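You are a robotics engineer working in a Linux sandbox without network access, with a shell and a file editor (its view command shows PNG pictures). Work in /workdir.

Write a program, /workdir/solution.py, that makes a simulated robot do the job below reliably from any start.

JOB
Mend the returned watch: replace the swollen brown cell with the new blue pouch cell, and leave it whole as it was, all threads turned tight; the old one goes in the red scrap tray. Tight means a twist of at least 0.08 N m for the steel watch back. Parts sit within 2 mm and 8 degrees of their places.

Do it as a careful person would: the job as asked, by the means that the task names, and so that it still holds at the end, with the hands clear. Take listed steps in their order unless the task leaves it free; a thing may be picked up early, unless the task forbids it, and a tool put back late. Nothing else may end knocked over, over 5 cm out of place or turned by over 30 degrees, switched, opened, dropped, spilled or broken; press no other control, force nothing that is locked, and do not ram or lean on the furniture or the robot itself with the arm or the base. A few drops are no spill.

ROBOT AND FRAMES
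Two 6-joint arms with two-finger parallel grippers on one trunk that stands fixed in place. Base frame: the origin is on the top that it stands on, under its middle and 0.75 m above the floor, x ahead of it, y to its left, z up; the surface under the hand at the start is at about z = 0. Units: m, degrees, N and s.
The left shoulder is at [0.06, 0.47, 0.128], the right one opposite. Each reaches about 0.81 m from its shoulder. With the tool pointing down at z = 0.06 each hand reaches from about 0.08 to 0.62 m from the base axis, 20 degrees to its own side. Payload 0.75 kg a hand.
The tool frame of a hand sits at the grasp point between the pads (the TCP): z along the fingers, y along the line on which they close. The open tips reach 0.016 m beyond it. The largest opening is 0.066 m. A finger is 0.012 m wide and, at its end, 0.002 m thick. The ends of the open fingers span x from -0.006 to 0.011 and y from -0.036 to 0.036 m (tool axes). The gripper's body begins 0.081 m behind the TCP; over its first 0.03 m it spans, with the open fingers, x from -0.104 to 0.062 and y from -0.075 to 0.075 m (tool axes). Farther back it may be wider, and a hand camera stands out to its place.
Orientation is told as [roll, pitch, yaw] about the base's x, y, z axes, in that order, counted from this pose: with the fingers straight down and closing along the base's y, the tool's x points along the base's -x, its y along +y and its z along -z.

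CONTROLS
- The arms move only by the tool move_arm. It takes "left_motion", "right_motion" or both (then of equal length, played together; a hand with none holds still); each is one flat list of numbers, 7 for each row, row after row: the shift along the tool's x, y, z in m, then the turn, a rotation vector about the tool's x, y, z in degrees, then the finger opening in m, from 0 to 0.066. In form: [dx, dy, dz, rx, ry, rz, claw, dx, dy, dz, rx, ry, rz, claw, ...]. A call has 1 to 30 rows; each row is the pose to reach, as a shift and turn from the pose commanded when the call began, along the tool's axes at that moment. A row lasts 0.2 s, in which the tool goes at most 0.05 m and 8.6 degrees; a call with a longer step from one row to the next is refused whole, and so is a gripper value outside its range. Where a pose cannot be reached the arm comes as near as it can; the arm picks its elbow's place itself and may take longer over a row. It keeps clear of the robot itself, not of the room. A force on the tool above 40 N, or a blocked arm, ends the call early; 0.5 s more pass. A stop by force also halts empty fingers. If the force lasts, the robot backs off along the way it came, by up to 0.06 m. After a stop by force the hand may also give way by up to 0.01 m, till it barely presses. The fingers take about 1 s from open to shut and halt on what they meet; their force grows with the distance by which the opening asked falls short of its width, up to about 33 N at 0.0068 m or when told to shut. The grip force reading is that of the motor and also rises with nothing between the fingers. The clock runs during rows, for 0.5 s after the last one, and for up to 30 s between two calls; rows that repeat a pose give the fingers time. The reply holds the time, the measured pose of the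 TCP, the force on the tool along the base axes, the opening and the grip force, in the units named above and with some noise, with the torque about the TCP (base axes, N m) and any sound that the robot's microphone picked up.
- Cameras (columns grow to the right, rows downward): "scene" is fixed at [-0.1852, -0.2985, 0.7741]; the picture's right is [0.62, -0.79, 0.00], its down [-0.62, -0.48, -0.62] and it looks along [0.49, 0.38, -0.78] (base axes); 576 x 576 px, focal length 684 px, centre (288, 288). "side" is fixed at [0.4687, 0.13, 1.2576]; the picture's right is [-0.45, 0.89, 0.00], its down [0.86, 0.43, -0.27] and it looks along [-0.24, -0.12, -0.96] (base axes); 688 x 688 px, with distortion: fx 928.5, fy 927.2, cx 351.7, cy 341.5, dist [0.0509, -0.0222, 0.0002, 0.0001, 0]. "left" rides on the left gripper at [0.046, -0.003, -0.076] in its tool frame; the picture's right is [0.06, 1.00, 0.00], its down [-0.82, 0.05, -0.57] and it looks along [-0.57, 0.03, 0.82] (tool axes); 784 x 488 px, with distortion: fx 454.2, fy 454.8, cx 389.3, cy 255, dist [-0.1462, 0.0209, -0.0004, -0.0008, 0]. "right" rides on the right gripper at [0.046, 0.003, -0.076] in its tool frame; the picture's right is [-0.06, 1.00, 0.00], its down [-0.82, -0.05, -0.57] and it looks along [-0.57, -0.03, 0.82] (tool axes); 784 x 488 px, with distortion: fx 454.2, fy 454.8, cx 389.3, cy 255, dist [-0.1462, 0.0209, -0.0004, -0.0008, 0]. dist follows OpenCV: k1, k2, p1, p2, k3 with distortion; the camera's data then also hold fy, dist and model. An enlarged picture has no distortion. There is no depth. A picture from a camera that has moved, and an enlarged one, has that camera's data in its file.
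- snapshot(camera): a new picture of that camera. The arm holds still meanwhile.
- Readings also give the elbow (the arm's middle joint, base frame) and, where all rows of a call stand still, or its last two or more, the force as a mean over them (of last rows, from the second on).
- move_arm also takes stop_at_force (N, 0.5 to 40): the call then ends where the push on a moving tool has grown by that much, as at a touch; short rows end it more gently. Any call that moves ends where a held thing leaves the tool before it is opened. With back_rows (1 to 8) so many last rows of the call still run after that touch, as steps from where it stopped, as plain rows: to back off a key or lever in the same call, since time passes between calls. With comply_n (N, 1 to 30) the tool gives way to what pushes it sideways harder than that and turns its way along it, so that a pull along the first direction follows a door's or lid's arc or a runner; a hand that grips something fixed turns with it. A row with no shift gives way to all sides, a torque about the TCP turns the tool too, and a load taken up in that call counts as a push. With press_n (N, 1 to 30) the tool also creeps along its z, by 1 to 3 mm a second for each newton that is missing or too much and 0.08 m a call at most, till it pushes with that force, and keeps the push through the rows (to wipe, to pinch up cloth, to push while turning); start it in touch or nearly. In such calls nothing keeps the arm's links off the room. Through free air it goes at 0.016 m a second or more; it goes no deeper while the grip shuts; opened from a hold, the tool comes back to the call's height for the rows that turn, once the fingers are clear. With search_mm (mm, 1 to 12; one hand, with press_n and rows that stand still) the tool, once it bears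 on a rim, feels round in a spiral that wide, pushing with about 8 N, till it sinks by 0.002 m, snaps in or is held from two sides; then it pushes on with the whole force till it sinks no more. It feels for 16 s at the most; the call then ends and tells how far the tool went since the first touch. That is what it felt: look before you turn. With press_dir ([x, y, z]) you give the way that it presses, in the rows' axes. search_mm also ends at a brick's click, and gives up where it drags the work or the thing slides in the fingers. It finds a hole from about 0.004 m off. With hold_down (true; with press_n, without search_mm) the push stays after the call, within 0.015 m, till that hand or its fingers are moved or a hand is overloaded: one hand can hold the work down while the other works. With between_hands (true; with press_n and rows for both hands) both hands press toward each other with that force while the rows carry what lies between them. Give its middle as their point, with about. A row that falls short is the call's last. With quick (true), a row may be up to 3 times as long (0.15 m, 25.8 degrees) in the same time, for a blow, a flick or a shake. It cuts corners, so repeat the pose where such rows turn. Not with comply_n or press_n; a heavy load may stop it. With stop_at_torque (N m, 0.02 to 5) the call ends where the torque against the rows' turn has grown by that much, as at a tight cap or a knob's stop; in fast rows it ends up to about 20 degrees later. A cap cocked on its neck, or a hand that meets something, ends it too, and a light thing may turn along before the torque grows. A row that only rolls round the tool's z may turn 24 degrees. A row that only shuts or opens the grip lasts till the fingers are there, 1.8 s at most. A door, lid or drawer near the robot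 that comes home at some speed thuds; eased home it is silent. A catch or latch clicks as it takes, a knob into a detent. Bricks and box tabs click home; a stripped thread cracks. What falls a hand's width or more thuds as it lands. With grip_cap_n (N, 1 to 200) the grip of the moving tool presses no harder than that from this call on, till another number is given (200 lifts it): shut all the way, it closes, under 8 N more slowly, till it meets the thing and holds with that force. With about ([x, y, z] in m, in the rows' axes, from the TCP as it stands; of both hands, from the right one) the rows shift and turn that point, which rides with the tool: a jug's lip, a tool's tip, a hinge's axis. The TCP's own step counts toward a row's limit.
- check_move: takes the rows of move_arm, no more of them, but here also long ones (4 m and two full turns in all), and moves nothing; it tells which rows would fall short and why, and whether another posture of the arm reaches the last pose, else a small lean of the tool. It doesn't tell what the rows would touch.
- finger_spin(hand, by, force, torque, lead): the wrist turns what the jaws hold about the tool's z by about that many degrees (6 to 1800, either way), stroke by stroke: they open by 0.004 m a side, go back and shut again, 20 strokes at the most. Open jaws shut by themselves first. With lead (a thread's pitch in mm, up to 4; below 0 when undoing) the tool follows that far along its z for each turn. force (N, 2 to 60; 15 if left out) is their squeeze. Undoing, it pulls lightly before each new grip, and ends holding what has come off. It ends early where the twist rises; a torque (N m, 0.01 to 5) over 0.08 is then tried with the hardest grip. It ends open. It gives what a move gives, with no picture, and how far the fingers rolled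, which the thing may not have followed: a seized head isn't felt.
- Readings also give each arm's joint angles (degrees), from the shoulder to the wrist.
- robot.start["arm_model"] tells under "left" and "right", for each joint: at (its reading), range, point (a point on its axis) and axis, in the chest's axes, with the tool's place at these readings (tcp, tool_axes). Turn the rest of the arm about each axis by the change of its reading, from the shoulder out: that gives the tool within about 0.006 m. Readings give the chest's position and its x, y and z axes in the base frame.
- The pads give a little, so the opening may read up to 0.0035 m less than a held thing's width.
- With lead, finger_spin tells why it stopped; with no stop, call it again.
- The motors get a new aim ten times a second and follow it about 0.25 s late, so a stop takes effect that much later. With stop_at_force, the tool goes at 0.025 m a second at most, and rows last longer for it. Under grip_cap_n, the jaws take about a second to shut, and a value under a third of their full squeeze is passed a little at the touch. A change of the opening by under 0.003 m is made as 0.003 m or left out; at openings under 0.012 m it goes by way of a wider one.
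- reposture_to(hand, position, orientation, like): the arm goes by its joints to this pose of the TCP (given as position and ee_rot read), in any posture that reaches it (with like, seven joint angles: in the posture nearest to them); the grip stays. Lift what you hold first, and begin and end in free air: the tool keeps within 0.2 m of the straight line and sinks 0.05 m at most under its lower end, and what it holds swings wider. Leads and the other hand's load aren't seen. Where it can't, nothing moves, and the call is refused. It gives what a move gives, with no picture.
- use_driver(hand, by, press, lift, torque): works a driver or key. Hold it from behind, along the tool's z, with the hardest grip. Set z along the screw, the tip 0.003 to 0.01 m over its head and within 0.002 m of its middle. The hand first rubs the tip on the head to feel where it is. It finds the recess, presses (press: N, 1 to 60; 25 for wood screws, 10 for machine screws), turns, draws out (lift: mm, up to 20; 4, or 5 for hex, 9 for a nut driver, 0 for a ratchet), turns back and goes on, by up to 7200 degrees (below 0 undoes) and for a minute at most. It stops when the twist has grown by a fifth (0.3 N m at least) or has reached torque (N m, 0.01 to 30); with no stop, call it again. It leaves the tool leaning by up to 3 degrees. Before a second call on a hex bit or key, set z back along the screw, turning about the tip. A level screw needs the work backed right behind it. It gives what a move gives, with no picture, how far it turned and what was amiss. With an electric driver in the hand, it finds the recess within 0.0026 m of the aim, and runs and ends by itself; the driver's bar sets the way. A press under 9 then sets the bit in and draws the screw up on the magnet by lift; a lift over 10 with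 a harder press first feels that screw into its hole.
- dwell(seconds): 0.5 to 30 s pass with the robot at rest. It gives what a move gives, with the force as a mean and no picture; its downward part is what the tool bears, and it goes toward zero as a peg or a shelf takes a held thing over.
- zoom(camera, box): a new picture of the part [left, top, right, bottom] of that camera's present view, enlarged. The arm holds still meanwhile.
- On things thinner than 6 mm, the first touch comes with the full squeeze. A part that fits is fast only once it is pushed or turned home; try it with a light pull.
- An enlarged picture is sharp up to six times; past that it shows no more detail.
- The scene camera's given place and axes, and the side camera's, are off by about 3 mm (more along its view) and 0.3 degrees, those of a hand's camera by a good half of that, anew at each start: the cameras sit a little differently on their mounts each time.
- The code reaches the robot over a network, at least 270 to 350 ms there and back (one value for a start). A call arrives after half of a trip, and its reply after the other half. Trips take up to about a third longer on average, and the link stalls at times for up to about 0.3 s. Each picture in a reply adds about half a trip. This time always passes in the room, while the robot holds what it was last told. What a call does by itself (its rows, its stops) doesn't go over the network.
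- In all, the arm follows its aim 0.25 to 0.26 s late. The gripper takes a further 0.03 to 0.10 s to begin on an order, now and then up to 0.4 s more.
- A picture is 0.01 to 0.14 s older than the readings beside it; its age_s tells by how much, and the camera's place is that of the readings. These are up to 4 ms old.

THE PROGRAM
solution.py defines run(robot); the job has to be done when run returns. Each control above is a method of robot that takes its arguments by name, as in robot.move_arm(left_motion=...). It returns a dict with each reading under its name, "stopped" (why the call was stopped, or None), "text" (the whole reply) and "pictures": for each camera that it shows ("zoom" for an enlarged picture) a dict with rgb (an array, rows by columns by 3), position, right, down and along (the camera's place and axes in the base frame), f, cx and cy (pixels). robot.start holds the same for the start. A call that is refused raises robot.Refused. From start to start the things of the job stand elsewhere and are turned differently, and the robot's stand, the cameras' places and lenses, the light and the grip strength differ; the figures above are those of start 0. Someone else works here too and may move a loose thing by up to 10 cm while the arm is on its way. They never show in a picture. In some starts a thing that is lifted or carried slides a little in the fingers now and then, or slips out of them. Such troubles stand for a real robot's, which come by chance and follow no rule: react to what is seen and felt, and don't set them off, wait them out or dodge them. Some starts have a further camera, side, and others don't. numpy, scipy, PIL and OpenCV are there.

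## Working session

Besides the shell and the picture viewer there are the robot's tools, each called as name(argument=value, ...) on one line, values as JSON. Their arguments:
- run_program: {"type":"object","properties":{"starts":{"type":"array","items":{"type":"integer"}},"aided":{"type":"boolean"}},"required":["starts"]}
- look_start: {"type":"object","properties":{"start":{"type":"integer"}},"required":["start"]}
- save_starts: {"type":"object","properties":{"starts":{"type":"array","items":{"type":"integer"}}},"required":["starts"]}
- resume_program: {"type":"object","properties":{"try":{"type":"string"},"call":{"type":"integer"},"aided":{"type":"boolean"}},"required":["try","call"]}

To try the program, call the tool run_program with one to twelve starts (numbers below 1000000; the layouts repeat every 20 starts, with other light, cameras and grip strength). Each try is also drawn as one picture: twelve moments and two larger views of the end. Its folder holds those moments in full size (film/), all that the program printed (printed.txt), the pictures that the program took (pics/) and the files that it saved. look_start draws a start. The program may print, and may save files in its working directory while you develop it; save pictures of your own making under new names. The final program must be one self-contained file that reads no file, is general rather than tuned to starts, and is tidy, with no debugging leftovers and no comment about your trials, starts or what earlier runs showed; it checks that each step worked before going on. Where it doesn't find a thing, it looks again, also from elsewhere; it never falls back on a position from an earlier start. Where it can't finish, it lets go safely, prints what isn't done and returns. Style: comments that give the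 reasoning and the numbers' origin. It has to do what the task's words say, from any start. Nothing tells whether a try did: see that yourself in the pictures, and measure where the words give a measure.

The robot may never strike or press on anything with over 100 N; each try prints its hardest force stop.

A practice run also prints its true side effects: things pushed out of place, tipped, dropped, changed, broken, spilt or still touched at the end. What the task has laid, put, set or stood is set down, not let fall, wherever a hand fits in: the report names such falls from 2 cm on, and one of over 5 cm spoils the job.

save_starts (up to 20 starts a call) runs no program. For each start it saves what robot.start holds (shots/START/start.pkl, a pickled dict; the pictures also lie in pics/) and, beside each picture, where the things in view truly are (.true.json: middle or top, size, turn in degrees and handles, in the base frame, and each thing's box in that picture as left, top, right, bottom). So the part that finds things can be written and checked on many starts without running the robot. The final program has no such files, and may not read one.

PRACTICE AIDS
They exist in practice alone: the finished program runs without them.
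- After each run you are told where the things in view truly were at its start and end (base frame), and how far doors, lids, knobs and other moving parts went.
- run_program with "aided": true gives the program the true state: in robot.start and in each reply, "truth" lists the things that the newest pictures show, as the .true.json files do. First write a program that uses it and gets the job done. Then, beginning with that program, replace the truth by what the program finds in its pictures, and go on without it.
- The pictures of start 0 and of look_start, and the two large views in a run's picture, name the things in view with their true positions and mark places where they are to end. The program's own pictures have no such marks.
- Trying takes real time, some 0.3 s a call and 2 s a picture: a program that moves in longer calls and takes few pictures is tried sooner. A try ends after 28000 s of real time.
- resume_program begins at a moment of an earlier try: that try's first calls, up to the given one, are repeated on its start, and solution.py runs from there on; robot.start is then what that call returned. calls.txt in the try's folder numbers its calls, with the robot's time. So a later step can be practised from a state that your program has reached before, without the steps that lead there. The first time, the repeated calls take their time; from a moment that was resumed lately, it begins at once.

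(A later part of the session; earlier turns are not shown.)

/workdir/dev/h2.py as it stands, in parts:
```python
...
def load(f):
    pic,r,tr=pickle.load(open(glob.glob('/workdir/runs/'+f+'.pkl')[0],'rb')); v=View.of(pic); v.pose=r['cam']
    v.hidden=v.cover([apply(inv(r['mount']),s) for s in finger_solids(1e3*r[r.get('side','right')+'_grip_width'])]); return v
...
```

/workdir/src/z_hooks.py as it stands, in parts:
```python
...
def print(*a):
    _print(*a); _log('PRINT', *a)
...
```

```bash
cd /workdir && cat src/e_job.py; cat src/z_hooks.py
```

```text
# ---------------------------------------------------------------- the job

class Thing:
    """Something with a pose that is kept relative to what carries it: a site, a hand or,
    with None, the bench."""

    def __init__(self, name, model, period):
        self.name, self.model, self.period = name, model, period  # it looks alike every `period`
        self.on, self.local = None, None

    @property
    def T(self):
        return self.local if self.on is None else self.on.T @ self.local

    def lies(self, on, T):
        self.on, self.local = on, T if on is None else inv(on.T) @ T

    def turns(self, about=None):
        """The turns to try in a picture: a few about the expected one, or all there are."""
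        if not self.period:
            return [0]
        return np.arange(-about, about + 1, 6) if about is not None else np.arange(-self.period, 0, 6)


class Part(Thing):
    """A piece of the watch.
    seat: height of its foot in the watch.  catch: how far above that it meets its guides.
    width, opening, force: across the grip, of the fingers before it, and of the grip.
    tips: height of the fingertips over its foot.  yaws: of the hand against the part."""

    def __init__(self, name, model, period, *, seat, catch, width, opening, force, tips, yaws):
        super().__init__(name, model, period)
        self.seat, self.catch = flat(z=seat), catch
        self.width, self.opening, self.force, self.tips, self.yaws = width, opening, force, tips, yaws
        self.lost = False

    def lose(self):
        self.lies(None, self.T)
        self.lost = True

    def solids(self):
        return [apply(self.T, solid) for solid in self.model.solids]


RIB = 12.0  # the ribs' top
TRAY_FLOOR = 4.0
STROKE = (-30.0, 90.0)  # the hand's headings at the ends of a stroke on the back


class Job:
    def __init__(self, robot):
        self.link = Link(robot)
        self.right, self.left = Hand(self.link, 'right'), Hand(self.link, 'left')
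        self.working = None  # the one hand that is over the bench
        self.watch = Thing('watch', holder_model(shut=True), 180)
        self.rest = Thing('parts rest', rest_model(), 180)
        self.tray = Thing('scrap tray', tray_model(), 180)
        # The cells are taken by their long sides, between the corner guides; the coil across
        # the clip, where the fingers have room; the clip by its ends, hard enough to pull it.
        cell = dict(seat=21.43, catch=2.0, width=20, opening=28, force=8, tips=1.3, yaws=(180, 0))
        self.old = Part('swollen cell', cell_model(new=False), 180, **cell)
        self.new = Part('new cell', cell_model(new=True), 180, **cell)
        self.clip = Part('clip', clip_model(), 180, seat=21.43, catch=5.0, width=30.6, opening=39,
                         force=200, tips=3.0, yaws=(90, -90))
        self.coil = Part('coil', coil_model(), 0, seat=27.9, catch=2.6, width=26, opening=36,
                         force=8, tips=-0.7, yaws=(180, 0))
        self.back = Part('back', back_model(), 0, seat=19.3, catch=3.7, width=46, opening=58,
                         force=20, tips=6.1, yaws=(90, -90))
        self.parts = [self.old, self.new, self.clip, self.coil, self.back]
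        self.shut_height = None

    # -------- seeing

    def sight(self, hand, site, view, reach, first=False):
        """Fit the site in this view, and with it level the hand.  Tells whether it is there."""
        fingers = view.hidden
        near = [p for p in self.parts if p.on in (site, hand)]
        view.hidden = fingers | view.cover([apply(inv(view.pose), s) for p in near for s in p.solids()])
        wide = reach > 10
        # Before a hand has seen anything it may be 10 mm and 6 degrees off.
        doubt = (10, 10, 10, 4, 4, 5) if first else (5, 5, 4, 1, 1, 4) if wide else (2, 2, 2, .5, .5, 1)
        guesses = [inv(view.pose) @ above(site.T, lift) for lift in ((-7, 0, 7) if wide else (0,))]
        fit = locate(view, site.model, guesses, reach, site.turns(12 if wide else 0), doubt, 3)[0]
        view.hidden = fingers
        if fit.share < 0.62 or fit.count < 30:
            return False
        site.local = hand.level_by(view, fit.X)
        return True

    def spot(self, view, part, reach, about=6):
        """The part's pose in this view, near where it is thought to be; or None."""
        X = inv(view.pose) @ part.T
        doubt = (3, 3, 3, 4, 4, 6 if part.period else 0.01)
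        fit = locate(view, part.model, [X], reach, part.turns(about), doubt)[0]
        if fit.share < 0.62 or fit.weakest < 0.25 or fit.count < 30:
            return None
        return view.pose @ fit.X

    def arrive(self, hand, site):
        """From travelling height, make sure of a site; someone may have moved it."""
        view = hand.picture()
        if not self.sight(hand, site, view, 70):
            print(f'the {site.name} is not where it was')
            self.find_site(hand, site)
            raise Trouble(f'the {site.name} has been found again')
        return view

    def look(self, hand, site, part):
        """One close picture of a part and of the site under it."""
        view = hand.picture(part.T[:3, 3], 0.6 * site.model.radius if site else 30)
        if site and not self.sight(hand, site, view, 5):
            self.arrive(hand, site)
            view = hand.picture()
        T = self.spot(view, part, 7)
        if T is None and part.on is hand:  # it may have slid far round in the fingers
            T = self.spot(view, part, 15, 18)
        if T is None:
            if part.on is not hand:
                part.lose()
            raise Trouble(f'the {part.name} is not where it should be')
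        if part.on is hand:
            part.local = inv(hand.corrected(view.read)) @ T
        else:
            part.lies(site, T)

    def suggestions(self, site):
        """Where the fixed cameras see the site within the arms' reach, the best first."""
        found = []
        for camera in {'scene', 'side'} & set(self.link.robot.start['pictures']):
            view = self.link.picture(camera)
            tiles = [inv(view.pose) @ flat(x, y) for x in (80, 280) for y in (-300, -100, 100, 300)]
            fits = locate(view, site.model, tiles, 100, site.turns(), (5, 5, 3, 0.5, 0.5, 5), 4)
            found += [(fit.share, view.pose @ fit.X) for fit in fits[:1] if fit.share > 0.45]
        for _, T in sorted(found, key=lambda hit: -hit[0]):
            yield flat(*T[:2, 3], 0, yaw_of(T))

    def overlook(self, hand, x, y, height):
        """Put the hand where its camera has that point just ahead of the fingertips."""
        outward = np.array([x, y]) - hand.shoulder[:2]
        yaw = np.degrees(np.arctan2(outward[1], outward[0]))
        for back in 0.3 * height, 0.3 * height + 40, 0.3 * height + 80:
            goal = tips_at(*(x, y) - back * outward / norm(outward), height, yaw)
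            if hand.reaches(goal):
                hand.cross(goal, height)
                return True
        return False

    def find_site(self, hand, site):
        height = CRUISE if hand.held else 120
        for guess in self.suggestions(site):
            if site.local is not None:  # keep its ends as they were named
                guess = guess @ flat(yaw=180 * round(wrapped(yaw_of(site.T) - yaw_of(guess)) / 180))
            site.local = guess
            if self.overlook(hand, *guess[:2, 3], height):
                if not hand.knows_fingers and hand.opening > OPEN - 1:
                    hand.find_fingers()
                if self.sight(hand, site, hand.picture(), 50, first=True):
                    return
        raise Stuck(f'the {site.name} is not to be seen')

    def find_part(self, part):
        raise Stuck(f'the {part.name} is not to be seen')

    def find_new_cell(self, hand):
        view = hand.picture(self.rest.T[:3, 3], 90)
        self.sight(hand, self.rest, view, 5)
        guesses = [inv(view.pose) @ self.rest.T @ flat(x, 0, RIB) for x in (-56, 0, 56)]
        fit = locate(view, self.new.model, guesses, 35, self.new.turns(), (3, 3, 1, 2, 2, 6), 4)[0]
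        if fit.share > 0.62 and fit.weakest > 0.25:
            self.new.lies(self.rest, view.pose @ fit.X)
        else:
            self.new.local, self.new.lost = self.rest.T, True

    def read_label(self, hand):
        """Name the new cell's ends so that its print will read as the leaflet shows it: of the
        two lines of white print on the blue label, the longer one lies toward -y."""
        view = hand.picture(self.new.T[:3, 3], 20)
        T = self.spot(view, self.new, 5)
        if T is not None:
            ends = np.array([(s * x, y, 5) for s in (1, -1) for x in np.linspace(3.6, 5.2, 9)
                             for y in np.linspace(-3.4, -1.0, 9)])
            whiteness = []
            for turn in 0, 180:
                u, v = view.pixels(apply(inv(view.pose) @ T @ flat(yaw=turn), ends)).round().astype(int).T
                whiteness.append(view.planes[LIGHT][v, u].mean())
            self.new.lies(self.new.on, T @ flat(yaw=180 * np.argmax(whiteness)))

    # -------- carrying

    def park(self, hand):
        """Out beside its own shoulder, clear of the bench, the cameras and the other hand."""
        hand.cross(tips_at(280, hand.shoulder[1], 0, 0), 200)

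    def use(self, hand):
        if self.working not in (None, hand):
            self.park(self.working)
        self.working = hand
        return hand

    def grip_on(self, part, yaw, pitch=0.0):
        """The tool's pose in the part's frame.  A pitched fingertip, 10 mm wide, hangs lower.
        The back is held on the wrist's own axis, so that a roll turns it in its thread."""
        grip = tips_at(0, 0, part.tips + 5 * np.sin(np.radians(pitch)), yaw, pitch)
        return grip @ flat(TIP[0]) if part is self.back else grip

    def choose(self, part, goals):
        """A hand and a grip that reach both the part and one of the goals; pitching the hand
        outward lengthens its reach by 35 mm for each 10 degrees."""
        for pitch, hand, yaw in itertools.product((0, 10, 20), (self.right, self.left), part.yaws):
            grip = self.grip_on(part, yaw, pitch)
            if hand.reaches(part.T @ grip) and any(hand.reaches(goal @ grip) for goal in goals):
                return hand, grip
        raise Stuck(f'no hand reaches the {part.name} and its place')

    def straddle(self, hand, part, grip):
        """Bring the open fingers round the part."""
        def goal(lift=0.0):
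            T = part.T
            if tilt_of(T) < 4:  # it lies level; less than that is the fit's own error
                T = flat(*T[:3, 3], yaw_of(T))
            return above(T @ grip, lift)

        hand.cross(goal())
        hand.grip(part.opening)
        if part.on:
            self.arrive(hand, part.on)
        hand.go(goal(14), ROUGH, 2)
        self.look(hand, part.on, part)
        hand.go(goal(6), ROUGH)
        self.look(hand, part.on, part)
        hand.go(goal(), tries=5)

    def clasp(self, hand, part):
        hand.grip(0, part.force)
        if abs(hand.opening - part.width + 1) > 3:  # the pads give, so it reads up to 3.5 less
            hand.grip(part.opening)
            raise Trouble(f'the fingers have missed the {part.name}')
        part.lies(hand, part.T)
        hand.held = part

    def pull(self, hand, lifts):
        """Lift what is held.  The arm is a spring of about 1.1 N/mm, so a part that sits tight
        is pulled the harder the higher the lift.  Tells whether it came."""
        start = hand.T
        for lift in lifts:
            hand.move(above(start, lift), 20, free=False)
            if hand.T[2, 3] > start[2, 3] + 4:
                return True
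        return False

    def take(self, part, goals):
        if part.lost:
            self.find_part(part)
        hand, grip = self.choose(part, goals)
        site = part.on
        self.straddle(self.use(hand), part, grip)
        if part is self.new:
            self.read_label(hand)
        self.clasp(hand, part)
        if not self.pull(hand, (10, 18, 26, 33)):
            part.lies(site, part.T)
            hand.release(part.opening)
            raise Trouble(f'the {part.name} does not come')
        return hand

    def lower(self, hand, part, site, spot, exact):
        """Bring the held part down to just over a spot of the site."""
        def goal(lift):
            return above(site.T @ spot, lift) @ inv(part.local)

        hand.cross(goal(0))
        self.arrive(hand, site)
        hand.go(goal(part.catch + 6), ROUGH, 3)
        self.look(hand, site, part)
        for _ in range(4 if exact else 0):
            hand.go(goal(part.catch + 1.2))
            self.look(hand, site, part)
            if (np.abs(gap(hand.T, goal(part.catch + 1.2))) < 1.5 * FINE * (1, 1, 2, 1, 1, 1)).all():
                break
        return goal

    def put(self, hand, part, site, spot):
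        exact = site is self.watch
        goal = self.lower(hand, part, site, spot, exact)
        # The clip perches 1.35 mm over its seat until it is pressed.
        lift = 0.2 + (1.35 if exact and part is self.clip else 0)
        hand.go(goal(lift), FINE if exact else ROUGH, 3, free=False)
        part.lies(site, part.T)
        hand.release(part.opening)
        hand.move(above(hand.T, 10), 20)
        self.look(hand, site, part)

    def sits(self, part, site, spot):
        if part.on is not site:
            return False
        off = gap(spot, part.local)
        turned = abs(wrapped(off[5], part.period)) if part.period else 0
        if site is not self.watch:
            return norm(off[:2]) < (25 if site is self.tray else 4) and tilt_of(part.T) < 8
        perch = 1.35 if part is self.clip else 0
        return norm(off[:2]) < 1.2 and off[2] < 0.9 + perch and turned < 4 and tilt_of(part.T) < 3.5

    def bring(self, part, site, spots):
        """Move a part to one of the spots of a site."""
        hand = part.on if isinstance(part.on, Hand) else self.take(part, [site.T @ s for s in spots])
        spot = min(spots, key=lambda s: (not hand.reaches(site.T @ s @ inv(part.local)),
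                                         abs(heading(site.T @ s @ inv(part.local)) - heading(hand.T))))
        self.put(hand, part, site, spot)
        if not self.sits(part, site, spot):
            raise Trouble(f'the {part.name} does not sit right')

    def lay_aside(self, part):
        """Onto free ribs of the rest: the back over two, the coil on one, and the clip astride
        one, its bridge being 5 mm over its feet."""
        others = [p.local[:2, 3] for p in self.parts if p.on is self.rest and p is not part]
        places = [(x, y) for x in (0, 56, -56) for y in (22, -22)]
        if part is self.back:
            places = [(56, 0), (-56, 0), (0, 0)]
        x, y = next(p for p in places if all(norm(p - other) > 40 for other in others))
        z, yaw = (RIB - 5, 90) if part is self.clip else (RIB, 0)
        self.bring(part, self.rest, [flat(x, y, z, yaw + turn) for turn in (0, 180)])

    # -------- the steps

    def survey(self):
        for hand in self.left, self.right:
            self.park(hand)
            hand.find_fingers()
        self.find_site(self.use(self.left), self.tray)
        self.find_site(self.use(self.right), self.rest)
        self.find_new_cell(self.right)
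        self.find_site(self.right, self.watch)
        for part in self.old, self.clip, self.coil, self.back:
            part.on, part.local = self.watch, part.seat
        self.watch.model = holder_model(shut=False)

    def over_back(self, yaw):
        return flat(*self.watch.T[:2, 3], self.back.seat[2, 3]) @ self.grip_on(self.back, yaw)

    def unscrew(self):
        hand, back = self.use(self.right), self.back
        if back.on is not self.watch:
            return
        self.straddle(hand, back, self.grip_on(back, STROKE[0] - yaw_of(back.T)))
        self.shut_height = self.shut_height or back.local[2, 3]
        for stroke in range(12):
            hand.go(self.over_back(STROKE[0]), FINE * (2, 2, 2, 1, 1, 4))
            hand.grip(0, 200 if stroke == 0 else back.force)
            hand.roll(STROKE[1] - STROKE[0], 8)
            if stroke >= 4:  # the thread is a turn and a half long
                back.lies(hand, flat(*back.T[:3, 3], heading(hand.T) - back.yaws[0]))
                hand.held = back
                if self.pull(hand, (8,)):
                    return
                back.lies(self.watch, back.T)
            hand.release(back.opening)
            hand.roll(STROKE[0] - STROKE[1], 8)
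        raise Stuck('the back does not come off')

    def press_clip(self):
        """Two fingertips, one on each side of the peg, push ever harder till it is home."""
        hand, clip = self.use(self.right), self.clip
        for depth in 10, 16, 22, 28, 28:
            if clip.local[2, 3] < clip.seat[2, 3] + 0.65:
                return
            bridge = flat(*clip.T[:3, 3], yaw_of(clip.T)) @ tips_at(0, 0, 6.42, 90)
            hand.grip(16)
            hand.go(above(bridge, 4), ROUGH)
            hand.go(above(bridge, 1.5))
            hand.move(above(bridge, -depth), 20, free=False)
            hand.send([hand.slack()])
            hand.move(above(bridge, 6), 20)
            hand.grip(clip.opening)
            self.look(hand, self.watch, clip)
        raise Trouble('the clip does not go home')

    def twist(self, hand):
        """The torque against turning clockwise, as a mean of three readings."""
        readings = []
        for _ in range(3):
            hand.send([hand.aim])
            readings.append(hand.value('ft_torque')[2])
        return np.mean(readings)

    def screw_on(self):
        back = self.back
        start = flat(z=20.9, yaw=STROKE[1] - back.yaws[0] - yaw_of(self.watch.T))
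        hand = back.on if isinstance(back.on, Hand) else self.take(back, [self.watch.T @ start])
        goal = self.lower(hand, back, self.watch, start, True)
        hand.go(goal(1), FINE, 2, free=False)
        hand.move(goal(-2.5), 10, free=False)
        back.lies(self.watch, self.watch.T @ back.seat)
        hand.held = None
        for stroke in range(9):
            stopped = hand.roll(STROKE[0] - STROKE[1], 4.2, stop_at_torque=0.12)
            hand.release(back.opening)
            if stopped:
                break
            hand.roll(STROKE[1] - STROKE[0], 8)
            hand.go(self.over_back(STROKE[1]), FINE * (2, 2, 2, 1, 1, 4))
            hand.grip(0, back.force)
        hand.release(back.opening)
        self.look(hand, self.watch, back)
        if abs(back.local[2, 3] - self.shut_height) > 0.5:
            raise Stuck('the back does not go down its thread')

    def tighten(self):
        hand, back = self.right, self.back
        hand.go(self.over_back(heading(hand.T)) @ flat(-TIP[0]), FINE * (2, 2, 2, 1, 1, 4))
        hand.grip(0, 200)
        for _ in range(25):
            hand.send([hand.aim @ flat(TIP[0], yaw=0.8) @ flat(-TIP[0])] * 2)
            twist = self.twist(hand)
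            if twist > 0.22:
                break
        hand.claw = back.opening
        hand.send([hand.aim])
        if twist <= 0.22:
            raise Trouble('the back does not get tight')
        print(f'the back is tight at {twist:.2f} N m')

    def steps(self):
        watch, tray = self.watch, self.tray
        return [
            ('find the watch, the rest and the tray', self.survey),
            ('unscrew the back', self.unscrew),
            ('lay the back aside', lambda: self.lay_aside(self.back)),
            ('take out the coil', lambda: self.lay_aside(self.coil)),
            ('take out the clip', lambda: self.lay_aside(self.clip)),
            ('put the swollen cell in the tray',
             lambda: self.bring(self.old, tray, [flat(z=TRAY_FLOOR + 1, yaw=a) for a in (0, 90, 180, 270)])),
            ('put in the new cell', lambda: self.bring(self.new, watch, [self.new.seat])),
            ('put back the clip', lambda: self.bring(self.clip, watch, [self.clip.seat])),
            ('press the clip home', self.press_clip),
            ('put back the coil', lambda: self.bring(self.coil, watch, [self.coil.seat])),
            ('screw on the back', self.screw_on),
            ('tighten the back', self.tighten)]

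    def mend(self):
        steps = self.steps()
        try:
            while steps:
                for _ in range(6):
                    try:
                        steps[0][1]()
                        break
                    except Trouble as why:
                        print(f'{steps[0][0]}: {why}')
                else:
                    raise Stuck('six tries have failed')
                steps.pop(0)
        except Stuck as why:
            print(f'Giving up: {why}.  Not done: {"; ".join(name for name, _ in steps)}.')
        else:
            print('The watch is mended.')
        if self.working:
            self.working.release(OPEN)
            self.working.cross(self.working.T, 120)


def run(robot):
    Job(robot).mend()


# ======== development hooks
import pickle, time, sys, functools, traceback, os
np.set_printoptions(precision=2, suppress=True, linewidth=200)
_LOG = None; _JOB = None; _N = [0]; _REC = []
def _log(*a):
    t = _JOB.link.readings['clock'] if _JOB else 0
    _LOG.write('%6.1f ' % t + ' '.join(str(x) for x in a) + '\n'); _LOG.flush()
_print = print
def print(*a):
    _print(*a); _log('PRINT', *a)
def _wrap(cls, name, before=None, after=None):
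    f = getattr(cls, name)
    @functools.wraps(f)
    def g(self, *a, **k):
        if before: before(self, *a, **k)
        r = f(self, *a, **k)
        if after: after(self, r, *a, **k)
        return r
    setattr(cls, name, g)
def _nm(a): return [getattr(x, 'name', getattr(x, 'side', None)) for x in a if hasattr(x, 'name') or hasattr(x, 'side')]
def _p(T): return '%s %s' % (T[:3, 3], turn_of(T))
_NAMES = {}
_locate = locate
def locate(view, model, guesses, reach, turns, doubt, tries=2):
    t0 = time.process_time(); fits = _locate(view, model, guesses, reach, turns, doubt, tries); f = fits[0]
    name = next((t.name for t in [_JOB.watch, _JOB.rest, _JOB.tray] + _JOB.parts if t.model is model), 'other')
    g = guesses[len(guesses) // 2]
    _log('   fit', 'pic%d' % getattr(view, 'n', -1), name, 'r%g share %.2f n%d weak %.2f' % (reach, f.share, f.count, f.weakest), 'off', gap(np.eye(4), inv(g) @ f.X), 'next %.2f' % (fits[1].share if len(fits) > 1 else 0), '%.1fs' % (time.process_time() - t0))
    im = getattr(view, 'im', None)
    if im is None: im = view.im = view.rgb.copy()
    for u in model.seen(view, f.X)[1]: cv2.circle(im, tuple((u * 16).astype(int)), 20, (0, 255, 0) if f.share > .62 else (255, 0, 255), -1, cv2.LINE_AA, 4)
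    cv2.imwrite('o%03d.jpg' % getattr(view, 'n', 0), im[..., ::-1], [1, 80])
    return fits
def _pic(self, v, *a):
    _N[0] += 1; v.n = _N[0]
_wrap(Link, 'picture', after=_pic)
def _hpic(self, v, *a):
    pickle.dump(dict(jpg=cv2.imencode('.jpg', v.rgb, [1, 95])[1], focal=v.focal, centre=v.centre, dist=v.dist, pose=v.pose, mount=self.mount, opening=self.opening, things={t.name: t.T for t in [_JOB.watch, _JOB.rest, _JOB.tray] + _JOB.parts if t.local is not None}), open('v%03d.pkl' % v.n, 'wb'))
_wrap(Hand, 'picture', after=_hpic)
def _call(self, r, control, **k):
    if control == 'move_arm':
        s = 'left' if 'left_motion' in k else 'right'
        ex = ' | '.join(l for l in r['text'].split('\n') if not l.startswith(('left_', 'right_', 'chest', 'clock')) and l.strip())
        if ex and (r['stopped'] or 'ound' in ex or 'short' in ex): _log('   TEXT', ex[:200])
_wrap(Link, 'call', after=_call)
def _sent(self, r, *a, **k):
    q = self.joints(); _REC.append(dict(t=self.link.readings['clock'], side=self.side, q=q, lead=self.chain.inverse(self.aim, q) - q, J=self.chain.forward(q)[1], F=self.value('contact_force'), M=self.value('ft_torque'), fr=self.friction.copy(), w=self.opening))
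_wrap(Arm, 'send', after=_sent)
def _b(self, *a, **k): self._n0 = len(_REC)
_wrap(Hand, 'go', _b, lambda self, r, goal, *a, **k: _log('  go', len(_REC) - self._n0, 'err', gap(goal, self.T), 'tipz %.1f' % apply(self.T, TIP)[2], 'F', self.value('contact_force')))
_wrap(Hand, 'move', None, lambda self, r, goal, *a, **k: _log('  move', self.side[0], self.T[:3, 3].round(), 'err', gap(goal, self.T)[:3], 'F', self.value('contact_force'), 'sag', self.friction[:3, 0], self.friction[:3, 1]))
_wrap(Hand, 'grip', None, lambda self, r, *a, **k: _log('  grip', a, 'w %.1f f %.1f' % (self.opening, self.value('grasp_force'))))
_wrap(Hand, 'roll', None, lambda self, r, *a, **k: _log('  roll', a, 'head %.0f w %.1f' % (heading(self.T), self.opening), self.value('contact_force'), self.value('ft_torque')))
_wrap(Job, 'look', None, lambda self, r, hand, site, part: _log('  look', part.name, 'in site', _p(inv(site.T) @ part.T) if site else _p(part.T), 'in hand ' + _p(DOWN @ pose(-TIP) @ part.local) if part.on is hand else ''))
_wrap(Job, 'twist', None, lambda self, r, hand: _log('  twist %.3f' % r))
for _n in 'survey unscrew take put press_clip screw_on tighten find_site find_part park'.split():
    _wrap(Job, _n, (lambda n: lambda self, *a, **k: _log(n.upper(), *_nm(a), 'real %.0f' % (time.time() - _T0)))(_n))
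def run(robot):
    global _LOG, _JOB, _T0
    _T0 = time.time(); _LOG = open('log.txt', 'w')
    _JOB = Job(robot)
    try: _JOB.mend()
    except Exception: _log(traceback.format_exc()); raise
    finally: pickle.dump(_REC, open('rec.pkl', 'wb')); _log('END real %.0f' % (time.time() - _T0))
```

```bash
cd /workdir; ls runs dev; cat shots/0/pics/*scene*.true.json | head -80
```

```text
dev:
__pycache__
an1.py
an2.py
an3.py
an4.py
arm.py
ba.py
h1.py
h2.py
h3.py
h4.py
hand.py
kin.py
lib0.py
models.py
mont.py
ortho.py
ortho2.py
plot.py
prog.py
pv.py
t1.py
t2.py
t3.py
t4.py
t4b.py
t5.py
t6.py
t7.py
t8.py
t9.py
vis.py

runs:
002_start7
003_start10
004_start0
004_start10
004_start7
005_start0
005_start10
005_start7
006_start10
007_start14
008_start3
008_start8
009_start14
010_start14
011_start14
012_start14
013_start14
014_start14
015_start14
016_start14
017_start14
018_start14
019_start21
019_start5
020_start5
021_start5
022_start5
023_start1
023_start11
023_start9
024_start14
025_start14
025_start2
025_start7
{"time_s": 0.0, "things": [{"name": "blue pouch cell", "centre": [0.186, -0.149, 0.015], "size": [0.024, 0.02, 0.005], "yaw": -93.0, "tilt": 0, "foot_top_z": [0.012, 0.017], "box": [374, 418, 400, 442]}, {"name": "round watch case", "centre": [0.32, -0.07, 0.019], "size": [0.049, 0.058, 0.009], "yaw": -90.0, "tilt": 0, "foot_top_z": [0.014, 0.023], "box": [372, 315, 411, 345]}, {"name": "steel watch back", "centre": [0.32, -0.07, 0.026], "size": [0.046, 0.046, 0.013], "yaw": -90.0, "tilt": 0, "foot_top_z": [0.019, 0.033], "box": [375, 306, 410, 338]}, {"name": "red scrap tray", "top": [0.3, 0.159, 0.004], "size": [0.11, 0.08], "yaw": -117.0}, {"name": "red scrap tray", "centre": [0.3, 0.159, 0.013], "size": [0.14, 0.11, 0.026], "yaw": -117.0, "tilt": 0, "foot_top_z":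 [0.0, 0.026], "box": [204, 215, 302, 301]}, {"name": "repair leaflet", "centre": [0.523, -0.026, 0.133], "size": [0.42, 0.193, 0.265], "yaw": -96.0, "tilt": 0, "foot_top_z": [0.0, 0.265], "box": [296, 9, 576, 348]}, {"name": "small blue parts rest", "centre": [0.205, -0.206, 0.006], "size": [0.17, 0.09, 0.012], "yaw": -93.0, "tilt": 0, "foot_top_z": [0.0, 0.012], "box": [356, 385, 515, 523]}]}
```

View /workdir/start0/pics/000_scene.png

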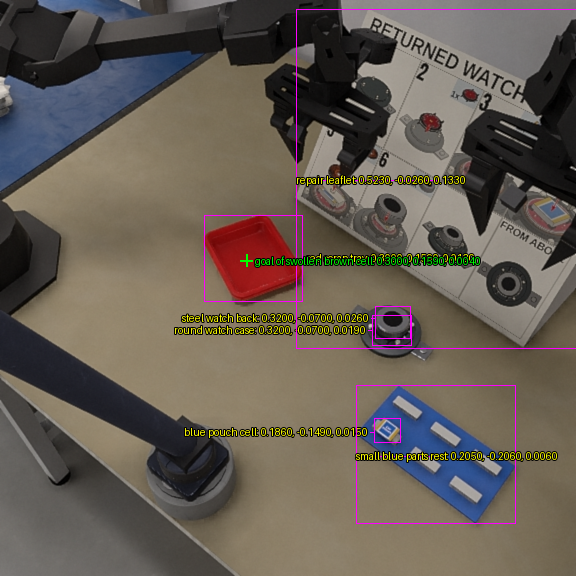

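View /workdir/start0/pics/000_side.png

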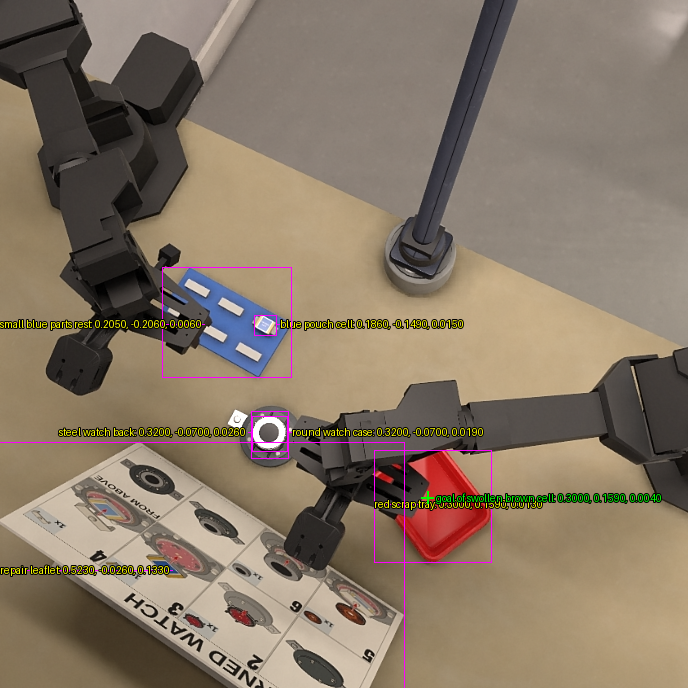

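```bash
cd /workdir && cat src/x_id.py; ls runs/025_start14 | head -20; sed -n 1,140p runs/024_start14/log.txt | cut -c1-200
```

```text
def run(robot):
    global _LOG, _JOB, _T0
    _T0 = time.time(); _LOG = open('log.txt', 'w'); J = _JOB = Job(robot); rng = np.random.default_rng(1)
    J.park(J.left); h = J.right; J.park(h)
    p, r = list(h.value('position')), list(h.value('ee_rot'))
    rep = J.link.call('reposture_to', hand='right', position=p, orientation=r); _log(rep['text'][-300:], p, r, h.value('position'), h.value('ee_rot'))
    h.aim = pose(1e3*np.array(p), Rotation.from_euler('xyz', r, degrees=True).as_rotvec(degrees=True)) @ DOWN
    h.friction[:, 0] = 0; h.doubt[:, 0, 0] = .5
    for x, y, yaw in (60, -290, 90), (150, -170, 60), (170, 30, 90), (300, -60, 0):
        h.cross(tips_at(x, y, 0, yaw), 70)
        _log('AT', x, y, len(_REC))
        for k in range(36):
            q = h.joints(); home = h.chain.inverse(h.as_read(tips_at(x, y, 70, yaw)), q)
            dq = rng.choice([0, .1, .2, .4, .8], 6) * np.where(np.abs(home - q) > .6, np.sign(home - q), rng.choice([-1, 1], 6))
            h.friction[:, 1] = h.BANDS
            h.play([q + dq * (i + 1) / n for n in [1 if k % 2 else 3] for i in range(n)])
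            _REC[-1]['dq'] = dq; _REC[-1]['rows'] = 1 if k % 2 else 3
    pickle.dump(_REC, open('rec.pkl', 'wb')); _log('END real %.0f' % (time.time() - _T0))
calls.txt
film
film.png
log.txt
pics
printed.txt
rec.pkl
solution.py
   0.0 SURVEY real 0
   0.0 PARK left real 0
  13.7   move l [282. 470. 215.] err [-0.9  0.2 -0.8] F [10.1, -1.5, 1.0] sag [ 1.04  0.55 -0.58] [0.2  1.06 0.49]
  13.7    fit pic1 other r6 share 0.99 n107 weak 0.94 off [-1.47  3.4   0.23  0.05  0.   -0.11] next 0.00 0.0s
  13.7 PARK right real 9
  23.8   move r [ 283. -470.  266.] err [0.   0.1  0.07] F [9.2, 1.4, 5.2] sag [ 0.64  0.41 -0.26] [0.2  1.01 0.49]
  25.8   move r [ 282. -470.  215.] err [-0.6 -0.1 -0.7] F [8.9, -0.9, 4.9] sag [ 0.75  0.32 -0.27] [0.21 1.01 0.49]
  25.8    fit pic2 other r6 share 1.00 n108 weak 1.00 off [-2.36  1.75  2.63  0.06 -0.01 -0.05] next 1.00 0.1s
  25.8 FIND_SITE left scrap tray real 17
  25.8    fit pic3 scrap tray r100 share 1.00 n112 weak 1.00 off [-79.76 458.28   2.17   0.02   0.1  -68.17] next 0.46 1.0s
  25.8    fit pic4 scrap tray r100 share 1.00 n112 weak 1.00 off [-79.7  454.86  -0.56  -0.06  -0.   -67.71] next 0.51 1.0s
  40.0   move l [185. 189. 214.] err [-1.6   0.33 -1.  ] F [-3.4, 9.6, -5.6] sag [-0.14  0.31 -0.3 ] [0.17 0.86 0.44]
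  43.8   move l [188. 188. 136.] err [ 1.8  -0.07  0.3 ] F [-0.4, -0.5, 5.8] sag [-0.15  0.2  -0.19] [0.18 0.86 0.46]
  43.8    fit pic5 scrap tray r50 share 1.00 n73 weak 1.00 off [ -7.5  -12.88   1.14  -4.46   1.27   2.44] next 1.00 0.1s
  43.8 PARK left real 30
  49.5   move l [189. 189. 216.] err [ 0.9   0.3  -0.52] F [1.4, -1.5, -7.4] sag [-0.06  0.18 -0.2 ] [0.18 0.88 0.46]
  60.2   move l [283. 470. 215.] err [-0.1  0.  -1.1] F [-6.8, -0.6, -4.4] sag [ 0.88  0.07 -0.29] [0.18 0.8  0.45]
  60.2 FIND_SITE right parts rest real 38
  60.2    fit pic6 parts rest r100 share 0.93 n564 weak 0.25 off [-131.92   61.32    2.04   -0.02   -0.11  -97.79] next 0.61 1.3s
  60.2    fit pic7 parts rest r100 share 0.99 n596 weak 0.79 off [-127.54   59.84    0.6    -0.03   -0.09  -97.41] next 0.61 1.2s
  72.2   move r [ 141. -270.  215.] err [ 0.55  0.68 -0.71] F [-1.3, -8.8, -5.2] sag [-0.52  0.21 -0.2 ] [0.2  0.71 0.47]
  75.9   move r [ 141. -271.  136.] err [ 0.75 -0.62 -0.1 ] F [-0.7, 2.1, 6.6] sag [-0.51  0.2  -0.25] [0.2  0.71 0.46]
  75.9    fit pic8 parts rest r50 share 0.91 n429 weak 0.32 off [12.78 10.34 -2.84  1.25 -3.06 -3.2 ] next 0.91 0.2s
  75.9    fit pic9 parts rest r5 share 0.92 n433 weak 0.29 off [-0.13 -0.02 -0.58  0.01  0.21  0.07] next 0.00 0.0s
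  75.9    fit pic9 new cell r35 share 1.00 n100 weak 1.00 off [ -56.26  -22.04   -0.17   -0.44    0.02 -180.  ] next 1.00 1.2s
  75.9 FIND_SITE right watch real 53
  75.9    fit pic10 watch r100 share 1.00 n343 weak 1.00 off [-10.32 280.09  -0.16   0.     0.05 -89.86] next 0.58 1.8s
  75.9    fit pic11 watch r100 share 0.84 n236 weak 0.21 off [ -8.16 278.81  -0.98  -0.12  -0.06 -89.51] next 0.46 1.6s
  92.2   move r [257. -51. 135.] err [ 1.55 -0.98 -0.62] F [-7.1, -15.7, -3.9] sag [ 0.03 -0.12 -0.16] [0.2  0.71 0.46]
  92.2    fit pic12 watch r50 share 0.92 n314 weak 0.30 off [ 8.06  8.5   0.08 -0.06  0.01 -3.04] next 0.92 0.1s
  92.2 UNSCREW real 67
  99.1   move r [277. -27. 135.] err [-1.14  0.86 -0.52] F [-7.2, -14.0, -3.5] sag [-0.01 -0.39  0.25] [0.2  0.71 0.46]
 102.9   move r [278. -28.  61.] err [-0.64 -0.44  0.48] F [1.6, 3.3, 4.6] sag [-0.01 -0.35  0.18] [0.2  0.71 0.45]
 105.4   grip (58,) w 58.1 f 0.1
 105.4    fit pic13 watch r70 share 0.92 n155 weak 0.78 off [-0.4  -2.12  0.02  0.19 -0.23  0.18] next 0.92 0.1s
 108.0   go 1 err [ 0.15  0.01  0.26  0.09 -0.14 -0.04] tipz 39.7 F [2.7, 3.6, 5.0]
 108.0    fit pic14 watch r5 share 0.91 n179 weak 0.78 off [ 0.17 -0.07 -0.12  0.02  0.02 -0.06] next 0.00 0.0s
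 108.0    fit pic14 back r7 share 1.00 n67 weak 1.00 off [-0.01 -0.09  0.29 -0.47  0.35  0.  ] next 0.00 0.0s
 108.0   look back in site [-0.01 -0.09 19.59] [-0.47  0.35  0.  ] 
 112.2   go 2 err [-0.16 -0.22 -0.92  0.16 -0.16 -0.07] tipz 30.8 F [0.4, -1.1, 0.5]
 112.2    fit pic15 watch r5 share 0.91 n170 weak 0.82 off [ 0.04  0.06  0.24 -0.06  0.01  0.03] next 0.00 0.0s
 112.2    fit pic15 back r7 share 1.00 n67 weak 1.00 off [-0.02 -0.05  0.   -0.03  0.05 -0.  ] next 0.00 0.0s
 112.2   look back in site [-0.02 -0.14 19.59] [-0.5  0.4 -0. ] 
 119.1   go 4 err [ 0.08 -0.28 -0.07 -0.11 -0.07 -0.1 ] tipz 25.6 F [0.3, -4.1, 1.6]
 119.1   go 0 err [-0.06 -0.26  0.23 -0.11 -0.07  0.04] tipz 25.6 F [0.3, -4.1, 1.6]
 122.0   grip (0, 200) w 44.5 f 26.6
 126.1   roll (120.0, 8) head 90 w 44.5 [-4.1, -6.5, -0.1] [0.4, -0.11, -0.05]
 128.4   grip (58,) w 57.4 f 0.0
 132.5   roll (-120.0, 8) head -30 w 57.4 [-4.1, -8.0, -0.7] [0.3, -0.12, 0.01]
 132.5   go 0 err [-0.16  0.34  0.33 -0.16 -0.16  0.14] tipz 25.7 F [-4.1, -8.0, -0.7]
 135.6   grip (0, 20) w 44.8 f 16.0
 139.9   roll (120.0, 8) head 90 w 44.8 [-4.0, -8.1, 1.1] [0.34, -0.11, -0.09]
 142.3   grip (58,) w 57.8 f 0.0
 146.4   roll (-120.0, 8) head -30 w 57.8 [1.4, 2.1, 2.1] [-0.31, 0.06, 0.06]
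 156.8   go 7 err [-0.26  0.44 -0.47 -0.2  -0.01 -0.06] tipz 24.9 F [-0.1, 0.9, -0.2]
 160.1   grip (0, 20) w 44.8 f 16.0
 164.2   roll (120.0, 8) head 90 w 44.8 [-1.6, -3.7, 0.7] [0.37, -0.07, -0.03]
 166.6   grip (58,) w 57.8 f 0.0
 170.7   roll (-120.0, 8) head -30 w 57.8 [-0.4, 1.5, 1.4] [-0.3, 0.04, 0.04]
 173.7   go 2 err [ 0.34 -0.06 -0.17 -0.18  0.21 -0.05] tipz 25.2 F [-1.8, -5.0, -1.1]
 176.7   grip (0, 20) w 44.8 f 16.3
 180.8   roll (120.0, 8) head 90 w 44.8 [0.0, 1.0, 1.2] [0.21, -0.12, -0.07]
 183.2   grip (58,) w 57.8 f 0.1
 187.3   roll (-120.0, 8) head -30 w 57.8 [1.4, 2.4, 1.0] [-0.03, 0.1, 0.03]
 191.8   go 3 err [-0.06 -0.36  0.53 -0.54  0.19 -0.16] tipz 25.9 F [-0.6, -4.4, -1.1]
 195.1   grip (0, 20) w 44.8 f 16.4
 199.2   roll (120.0, 8) head 90 w 44.8 [0.2, 0.3, 1.2] [-0.07, -0.09, -0.02]
 201.3   move r [276. -28.  46.] err [-0.2 -0.9 -4.8] F [-1.4, -2.4, -5.4] sag [-0.01 -0.28  0.14] [0.2  0.71 0.42]
 203.7   grip (58,) w 57.8 f 0.1
 207.8   roll (-120.0, 8) head -30 w 57.8 [3.3, 4.2, 1.8] [-0.27, 0.22, -0.01]
 211.2   go 2 err [ 0.24  0.24 -0.47 -0.1   0.16 -0.05] tipz 24.9 F [2.1, 5.2, 0.1]
 213.9   grip (0, 20) w 44.8 f 17.0
 218.0   roll (120.0, 8) head 90 w 44.8 [-1.7, -3.4, 0.9] [0.08, 0.03, 0.0]
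 220.1   move r [276. -28.  44.] err [-0.4 -1.  -4.7] F [0.9, -0.1, -5.5] sag [-0.04 -0.39  0.28] [0.2  0.75 0.42]
 222.5   grip (58,) w 57.8 f 0.0
 226.6   roll (-120.0, 8) head -30 w 57.8 [-2.6, -6.5, -1.3] [0.23, -0.16, 0.03]
 229.9   go 2 err [-0.56 -0.46 -0.37 -0.36  0.07  0.24] tipz 25.0 F [-5.0, -10.9, -4.5]
 233.2   grip (0, 20) w 44.1 f 15.7
 236.4    TEXT right joints allow a turn about the tool's z of: [150.0, -190.0] | stops so far: 1, the hardest at 60 N | stopped in row 12 (right hand): the force on the tool passed its limit at 60 N 
 236.4 PRINT unscrew the back: the right hand was stopped: stopped in row 12 (right hand): the force on the tool passed its limit at 60 N (the readings are from after the stop); the commanded pose is 
 236.4 UNSCREW real 194
 238.2   move r [263. -43.  58.] err [-0.1   1.2  -1.35] F [-0.1, -1.9, -6.8] sag [-0.04 -0.48  0.21] [0.2  0.78 0.42]
 244.0   move r [275. -29.  62.] err [0.01 0.51 1.73] F [-4.8, -9.7, -1.6] sag [-0.08 -0.42 -0.06] [0.2  0.78 0.42]
 246.8   grip (58,) w 58.1 f 0.0
 246.8    fit pic16 watch r70 share 0.91 n144 weak 0.77 off [-0.32  0.03 -0.18  0.02 -0.    0.  ] next 0.91 0.2s
 246.8   go 0 err [-0.01  0.48 -0.02 -0.03 -0.31 -0.17] tipz 46.2 F [0.8, 0.9, -1.5]
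 246.8    fit pic17 watch r5 share 0.92 n164 weak 0.81 off [ 0.   -0.01 -0.   -0.01  0.05 -0.04] next 0.00 0.0s
 246.8    fit pic17 back r7 share 1.00 n67 weak 1.00 off [ 0.61  2.42 -4.72  1.17  0.68  0.  ] next 0.00 0.0s
 246.8   look back in site [-0.09 -0.27 21.37] [-0.27  1.14 92.58] 
 255.3   go 4 err [-0.4   0.17 -0.06  0.35  0.01 -0.01] tipz 33.4 F [-4.0, -9.1, -3.4]
 255.3    fit pic18 watch r5 share 0.91 n165 weak 0.79 off [-0.   -0.15 -0.14 -0.06 -0.05  0.03] next 0.00 0.0s
 255.3    fit pic18 back r7 share 1.00 n67 weak 1.00 off [ 0.11 -0.08 -0.21 -0.19 -0.34 -0.  ] next 0.00 0.0s
 255.3   look back in site [-0.02 -0.16 21.16] [-0.14  0.72 92.58] 
 260.9   go 3 err [-0.22 -0.21 -0.21  0.31 -0.01  0.06] tipz 27.1 F [-4.3, -10.0, -4.2]
 262.4   go 1 err [ 0.42 -0.28  0.26  0.47 -0.33  0.15] tipz 25.7 F [3.7, 8.9, 2.8]
 265.6   grip (0, 200) w 43.7 f 26.8
 268.6    TEXT right joints allow a turn about the tool's z of: [140.0, -200.0] | stops so far: 2, the hardest at 62 N | stopped in row 11 (right hand): the force on the tool passed its limit at 62 N 
 268.6 PRINT unscrew the back: the right hand was stopped: stopped in row 11 (right hand): the force on the tool passed its limit at 62 N (the readings are from after the stop); the commanded pose is 
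 268.6 UNSCREW real 221
 270.4   move r [261. -41.  54.] err [-1.1  -1.7  -6.21] F [-0.5, -1.7, -7.6] sag [-0.06 -0.45 -0.01] [0.2  0.93 0.43]
 274.4   move r [276. -27.  61.] err [ 0.38 -0.01  1.36] F [-4.4, -10.0, 0.4] sag [-0.06 -0.44  0.21] [0.2  0.93 0.42]
 276.9   grip (58,) w 58.5 f 0.0
 276.9    fit pic19 watch r70 share 0.77 n143 weak 0.55 off [-0.05  0.13  0.22  0.14 -0.06 -0.  ] next 0.76 0.2s
 279.5   go 1 err [-0.1  -0.72  0.17  0.1   0.06 -0.05] tipz 41.4 F [0.7, 2.7, 3.6]
 279.5    fit pic20 watch r5 share 0.84 n167 weak 0.65 off [ 0.18  0.11 -0.14 -0.05  0.02 -0.03] next 0.00 0.0s
 279.5    fit pic20 back r7 share 0.12 n8 weak 0.12 off [ 6.35  1.26 -0.02  0.03  0.06 -0.  ] next 0.10 0.0s
 279.5 PRINT unscrew the back: the back is not where it should be
 279.5 UNSCREW real 234
 279.5 TAKE back real 234
 279.5 FIND_PART back real 234
 279.5 PRINT Giving up: the back is not to be seen.  Not done: lay the back aside; take out the coil; take out the clip; put the swollen cell in the tray; put in the new cell; put back the clip; press
 282.5   grip (66.0,) w 66.1 f 0.0
 287.4   move r [275. -28. 135.] err [-0.4   0.1  -1.53] F [-1.2, -1.7, -7.7] sag [-0.09 -0.53  0.04] [0.2  0.97 0.41]
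 288.8   move r [275. -28. 136.] err [-0.2   0.1   0.27] F [7.3, 18.8, 3.1] sag [-0.1  -0.51  0.04] [0.2  0.97 0.41]
 288.8 END real 239
```

```bash
cd /workdir && python3 - <<'E'
import pickle,numpy as np
np.set_printoptions(precision=3,suppress=True,linewidth=200)
s=pickle.load(open('shots/0/start.pkl','rb'))
print(s.keys())
for k,v in s['arm_model']['right'].items(): print(k,np.array(v))
print(s['text'][:1500])
E
cat runs/024_start14/calls.txt | head -20
```

```text
dict_keys(['stopped', 'text', 'clock', 'left_position', 'left_ee_rot', 'left_contact_force', 'left_ft_torque', 'left_grip_width', 'left_grasp_force', 'left_joint angles', 'left_elbow', 'right_position', 'right_ee_rot', 'right_contact_force', 'right_ft_torque', 'right_grip_width', 'right_grasp_force', 'right_joint angles', 'right_elbow', 'chest position', 'chest axes', 'pictures', 'arm_model'])
at [ 49.4    2.97   0.    73.9    0.06 103.62  49.28]
range [[-175.  175.]
 [-104.   70.]
 [   0.    0.]
 [   2.  178.]
 [-175.  175.]
 [-105.  126.]
 [-175.  175.]]
point [[ 0.06  -0.47  -0.048]
 [ 0.06  -0.47   0.   ]
 [ 0.06  -0.47   0.   ]
 [ 0.109 -0.413  0.296]
 [ 0.236 -0.265  0.342]
 [ 0.299 -0.191  0.365]
 [ 0.298 -0.192  0.26 ]]
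axis [[ 0.     0.     1.   ]
 [-0.759  0.651  0.   ]
 [ 0.     0.     0.   ]
 [-0.759  0.651  0.   ]
 [ 0.634  0.74   0.227]
 [-0.759  0.65   0.001]
 [-0.006 -0.006 -1.   ]]
slides [False False False False False False False]
tcp [ 0.298 -0.192  0.165]
tool_axes [[-1.    -0.002  0.005]
 [-0.002  1.    -0.006]
 [-0.005 -0.006 -1.   ]]
clock: 0.0
left_position: [0.3463, 0.0763, 0.2123]
left_ee_rot: [0.7, 0.5, 0.0]
left_contact_force: [0.2, -0.3, 0.0]
left_ft_torque: [0.0, -0.02, 0.0]
left_grip_width: 0.066
left_grasp_force: 0.1
left_joint angles: [54.0, 28.1, 0.0, 52.9, 0.1, 100.0, 53.9]
left_elbow: [0.174, 0.313, 0.3651]
right_position: [0.2978, -0.1922, 0.2928]
right_ee_rot: [-0.3, 0.3, 0.1]
right_contact_force: [0.9, -0.4, -0.2]
right_ft_torque: [0.03, 0.01, 0.0]
right_grip_width: 0.066
right_grasp_force: 0.1
right_joint angles: [49.4, 3.0, 0.0, 73.9, 0.1, 103.6, 49.3]
right_elbow: [0.1089, -0.413, 0.425]
chest position: [0.0, 0.0001, 0.1279]
chest axes: [[1.0, 0.0004, 0.0], [-0.0004, 1.0, 0.0], [0.0, 0.0, 1.0]]
1 2.2 s move_arm
2 4.5 s move_arm
3 6.8 s move_arm
4 9.1 s move_arm
5 11.4 s move_arm
6 13.7 s move_arm
7 14.1 s zoom
8 16.2 s move_arm
9 18.1 s move_arm
10 20.0 s move_arm
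11 21.9 s move_arm
12 23.8 s move_arm
13 25.8 s move_arm
14 26.2 s zoom
15 26.8 s snapshot
16 28.4 s snapshot
17 31.7 s move_arm
18 33.8 s move_arm
19 35.8 s move_arm
20 37.9 s move_arm
```

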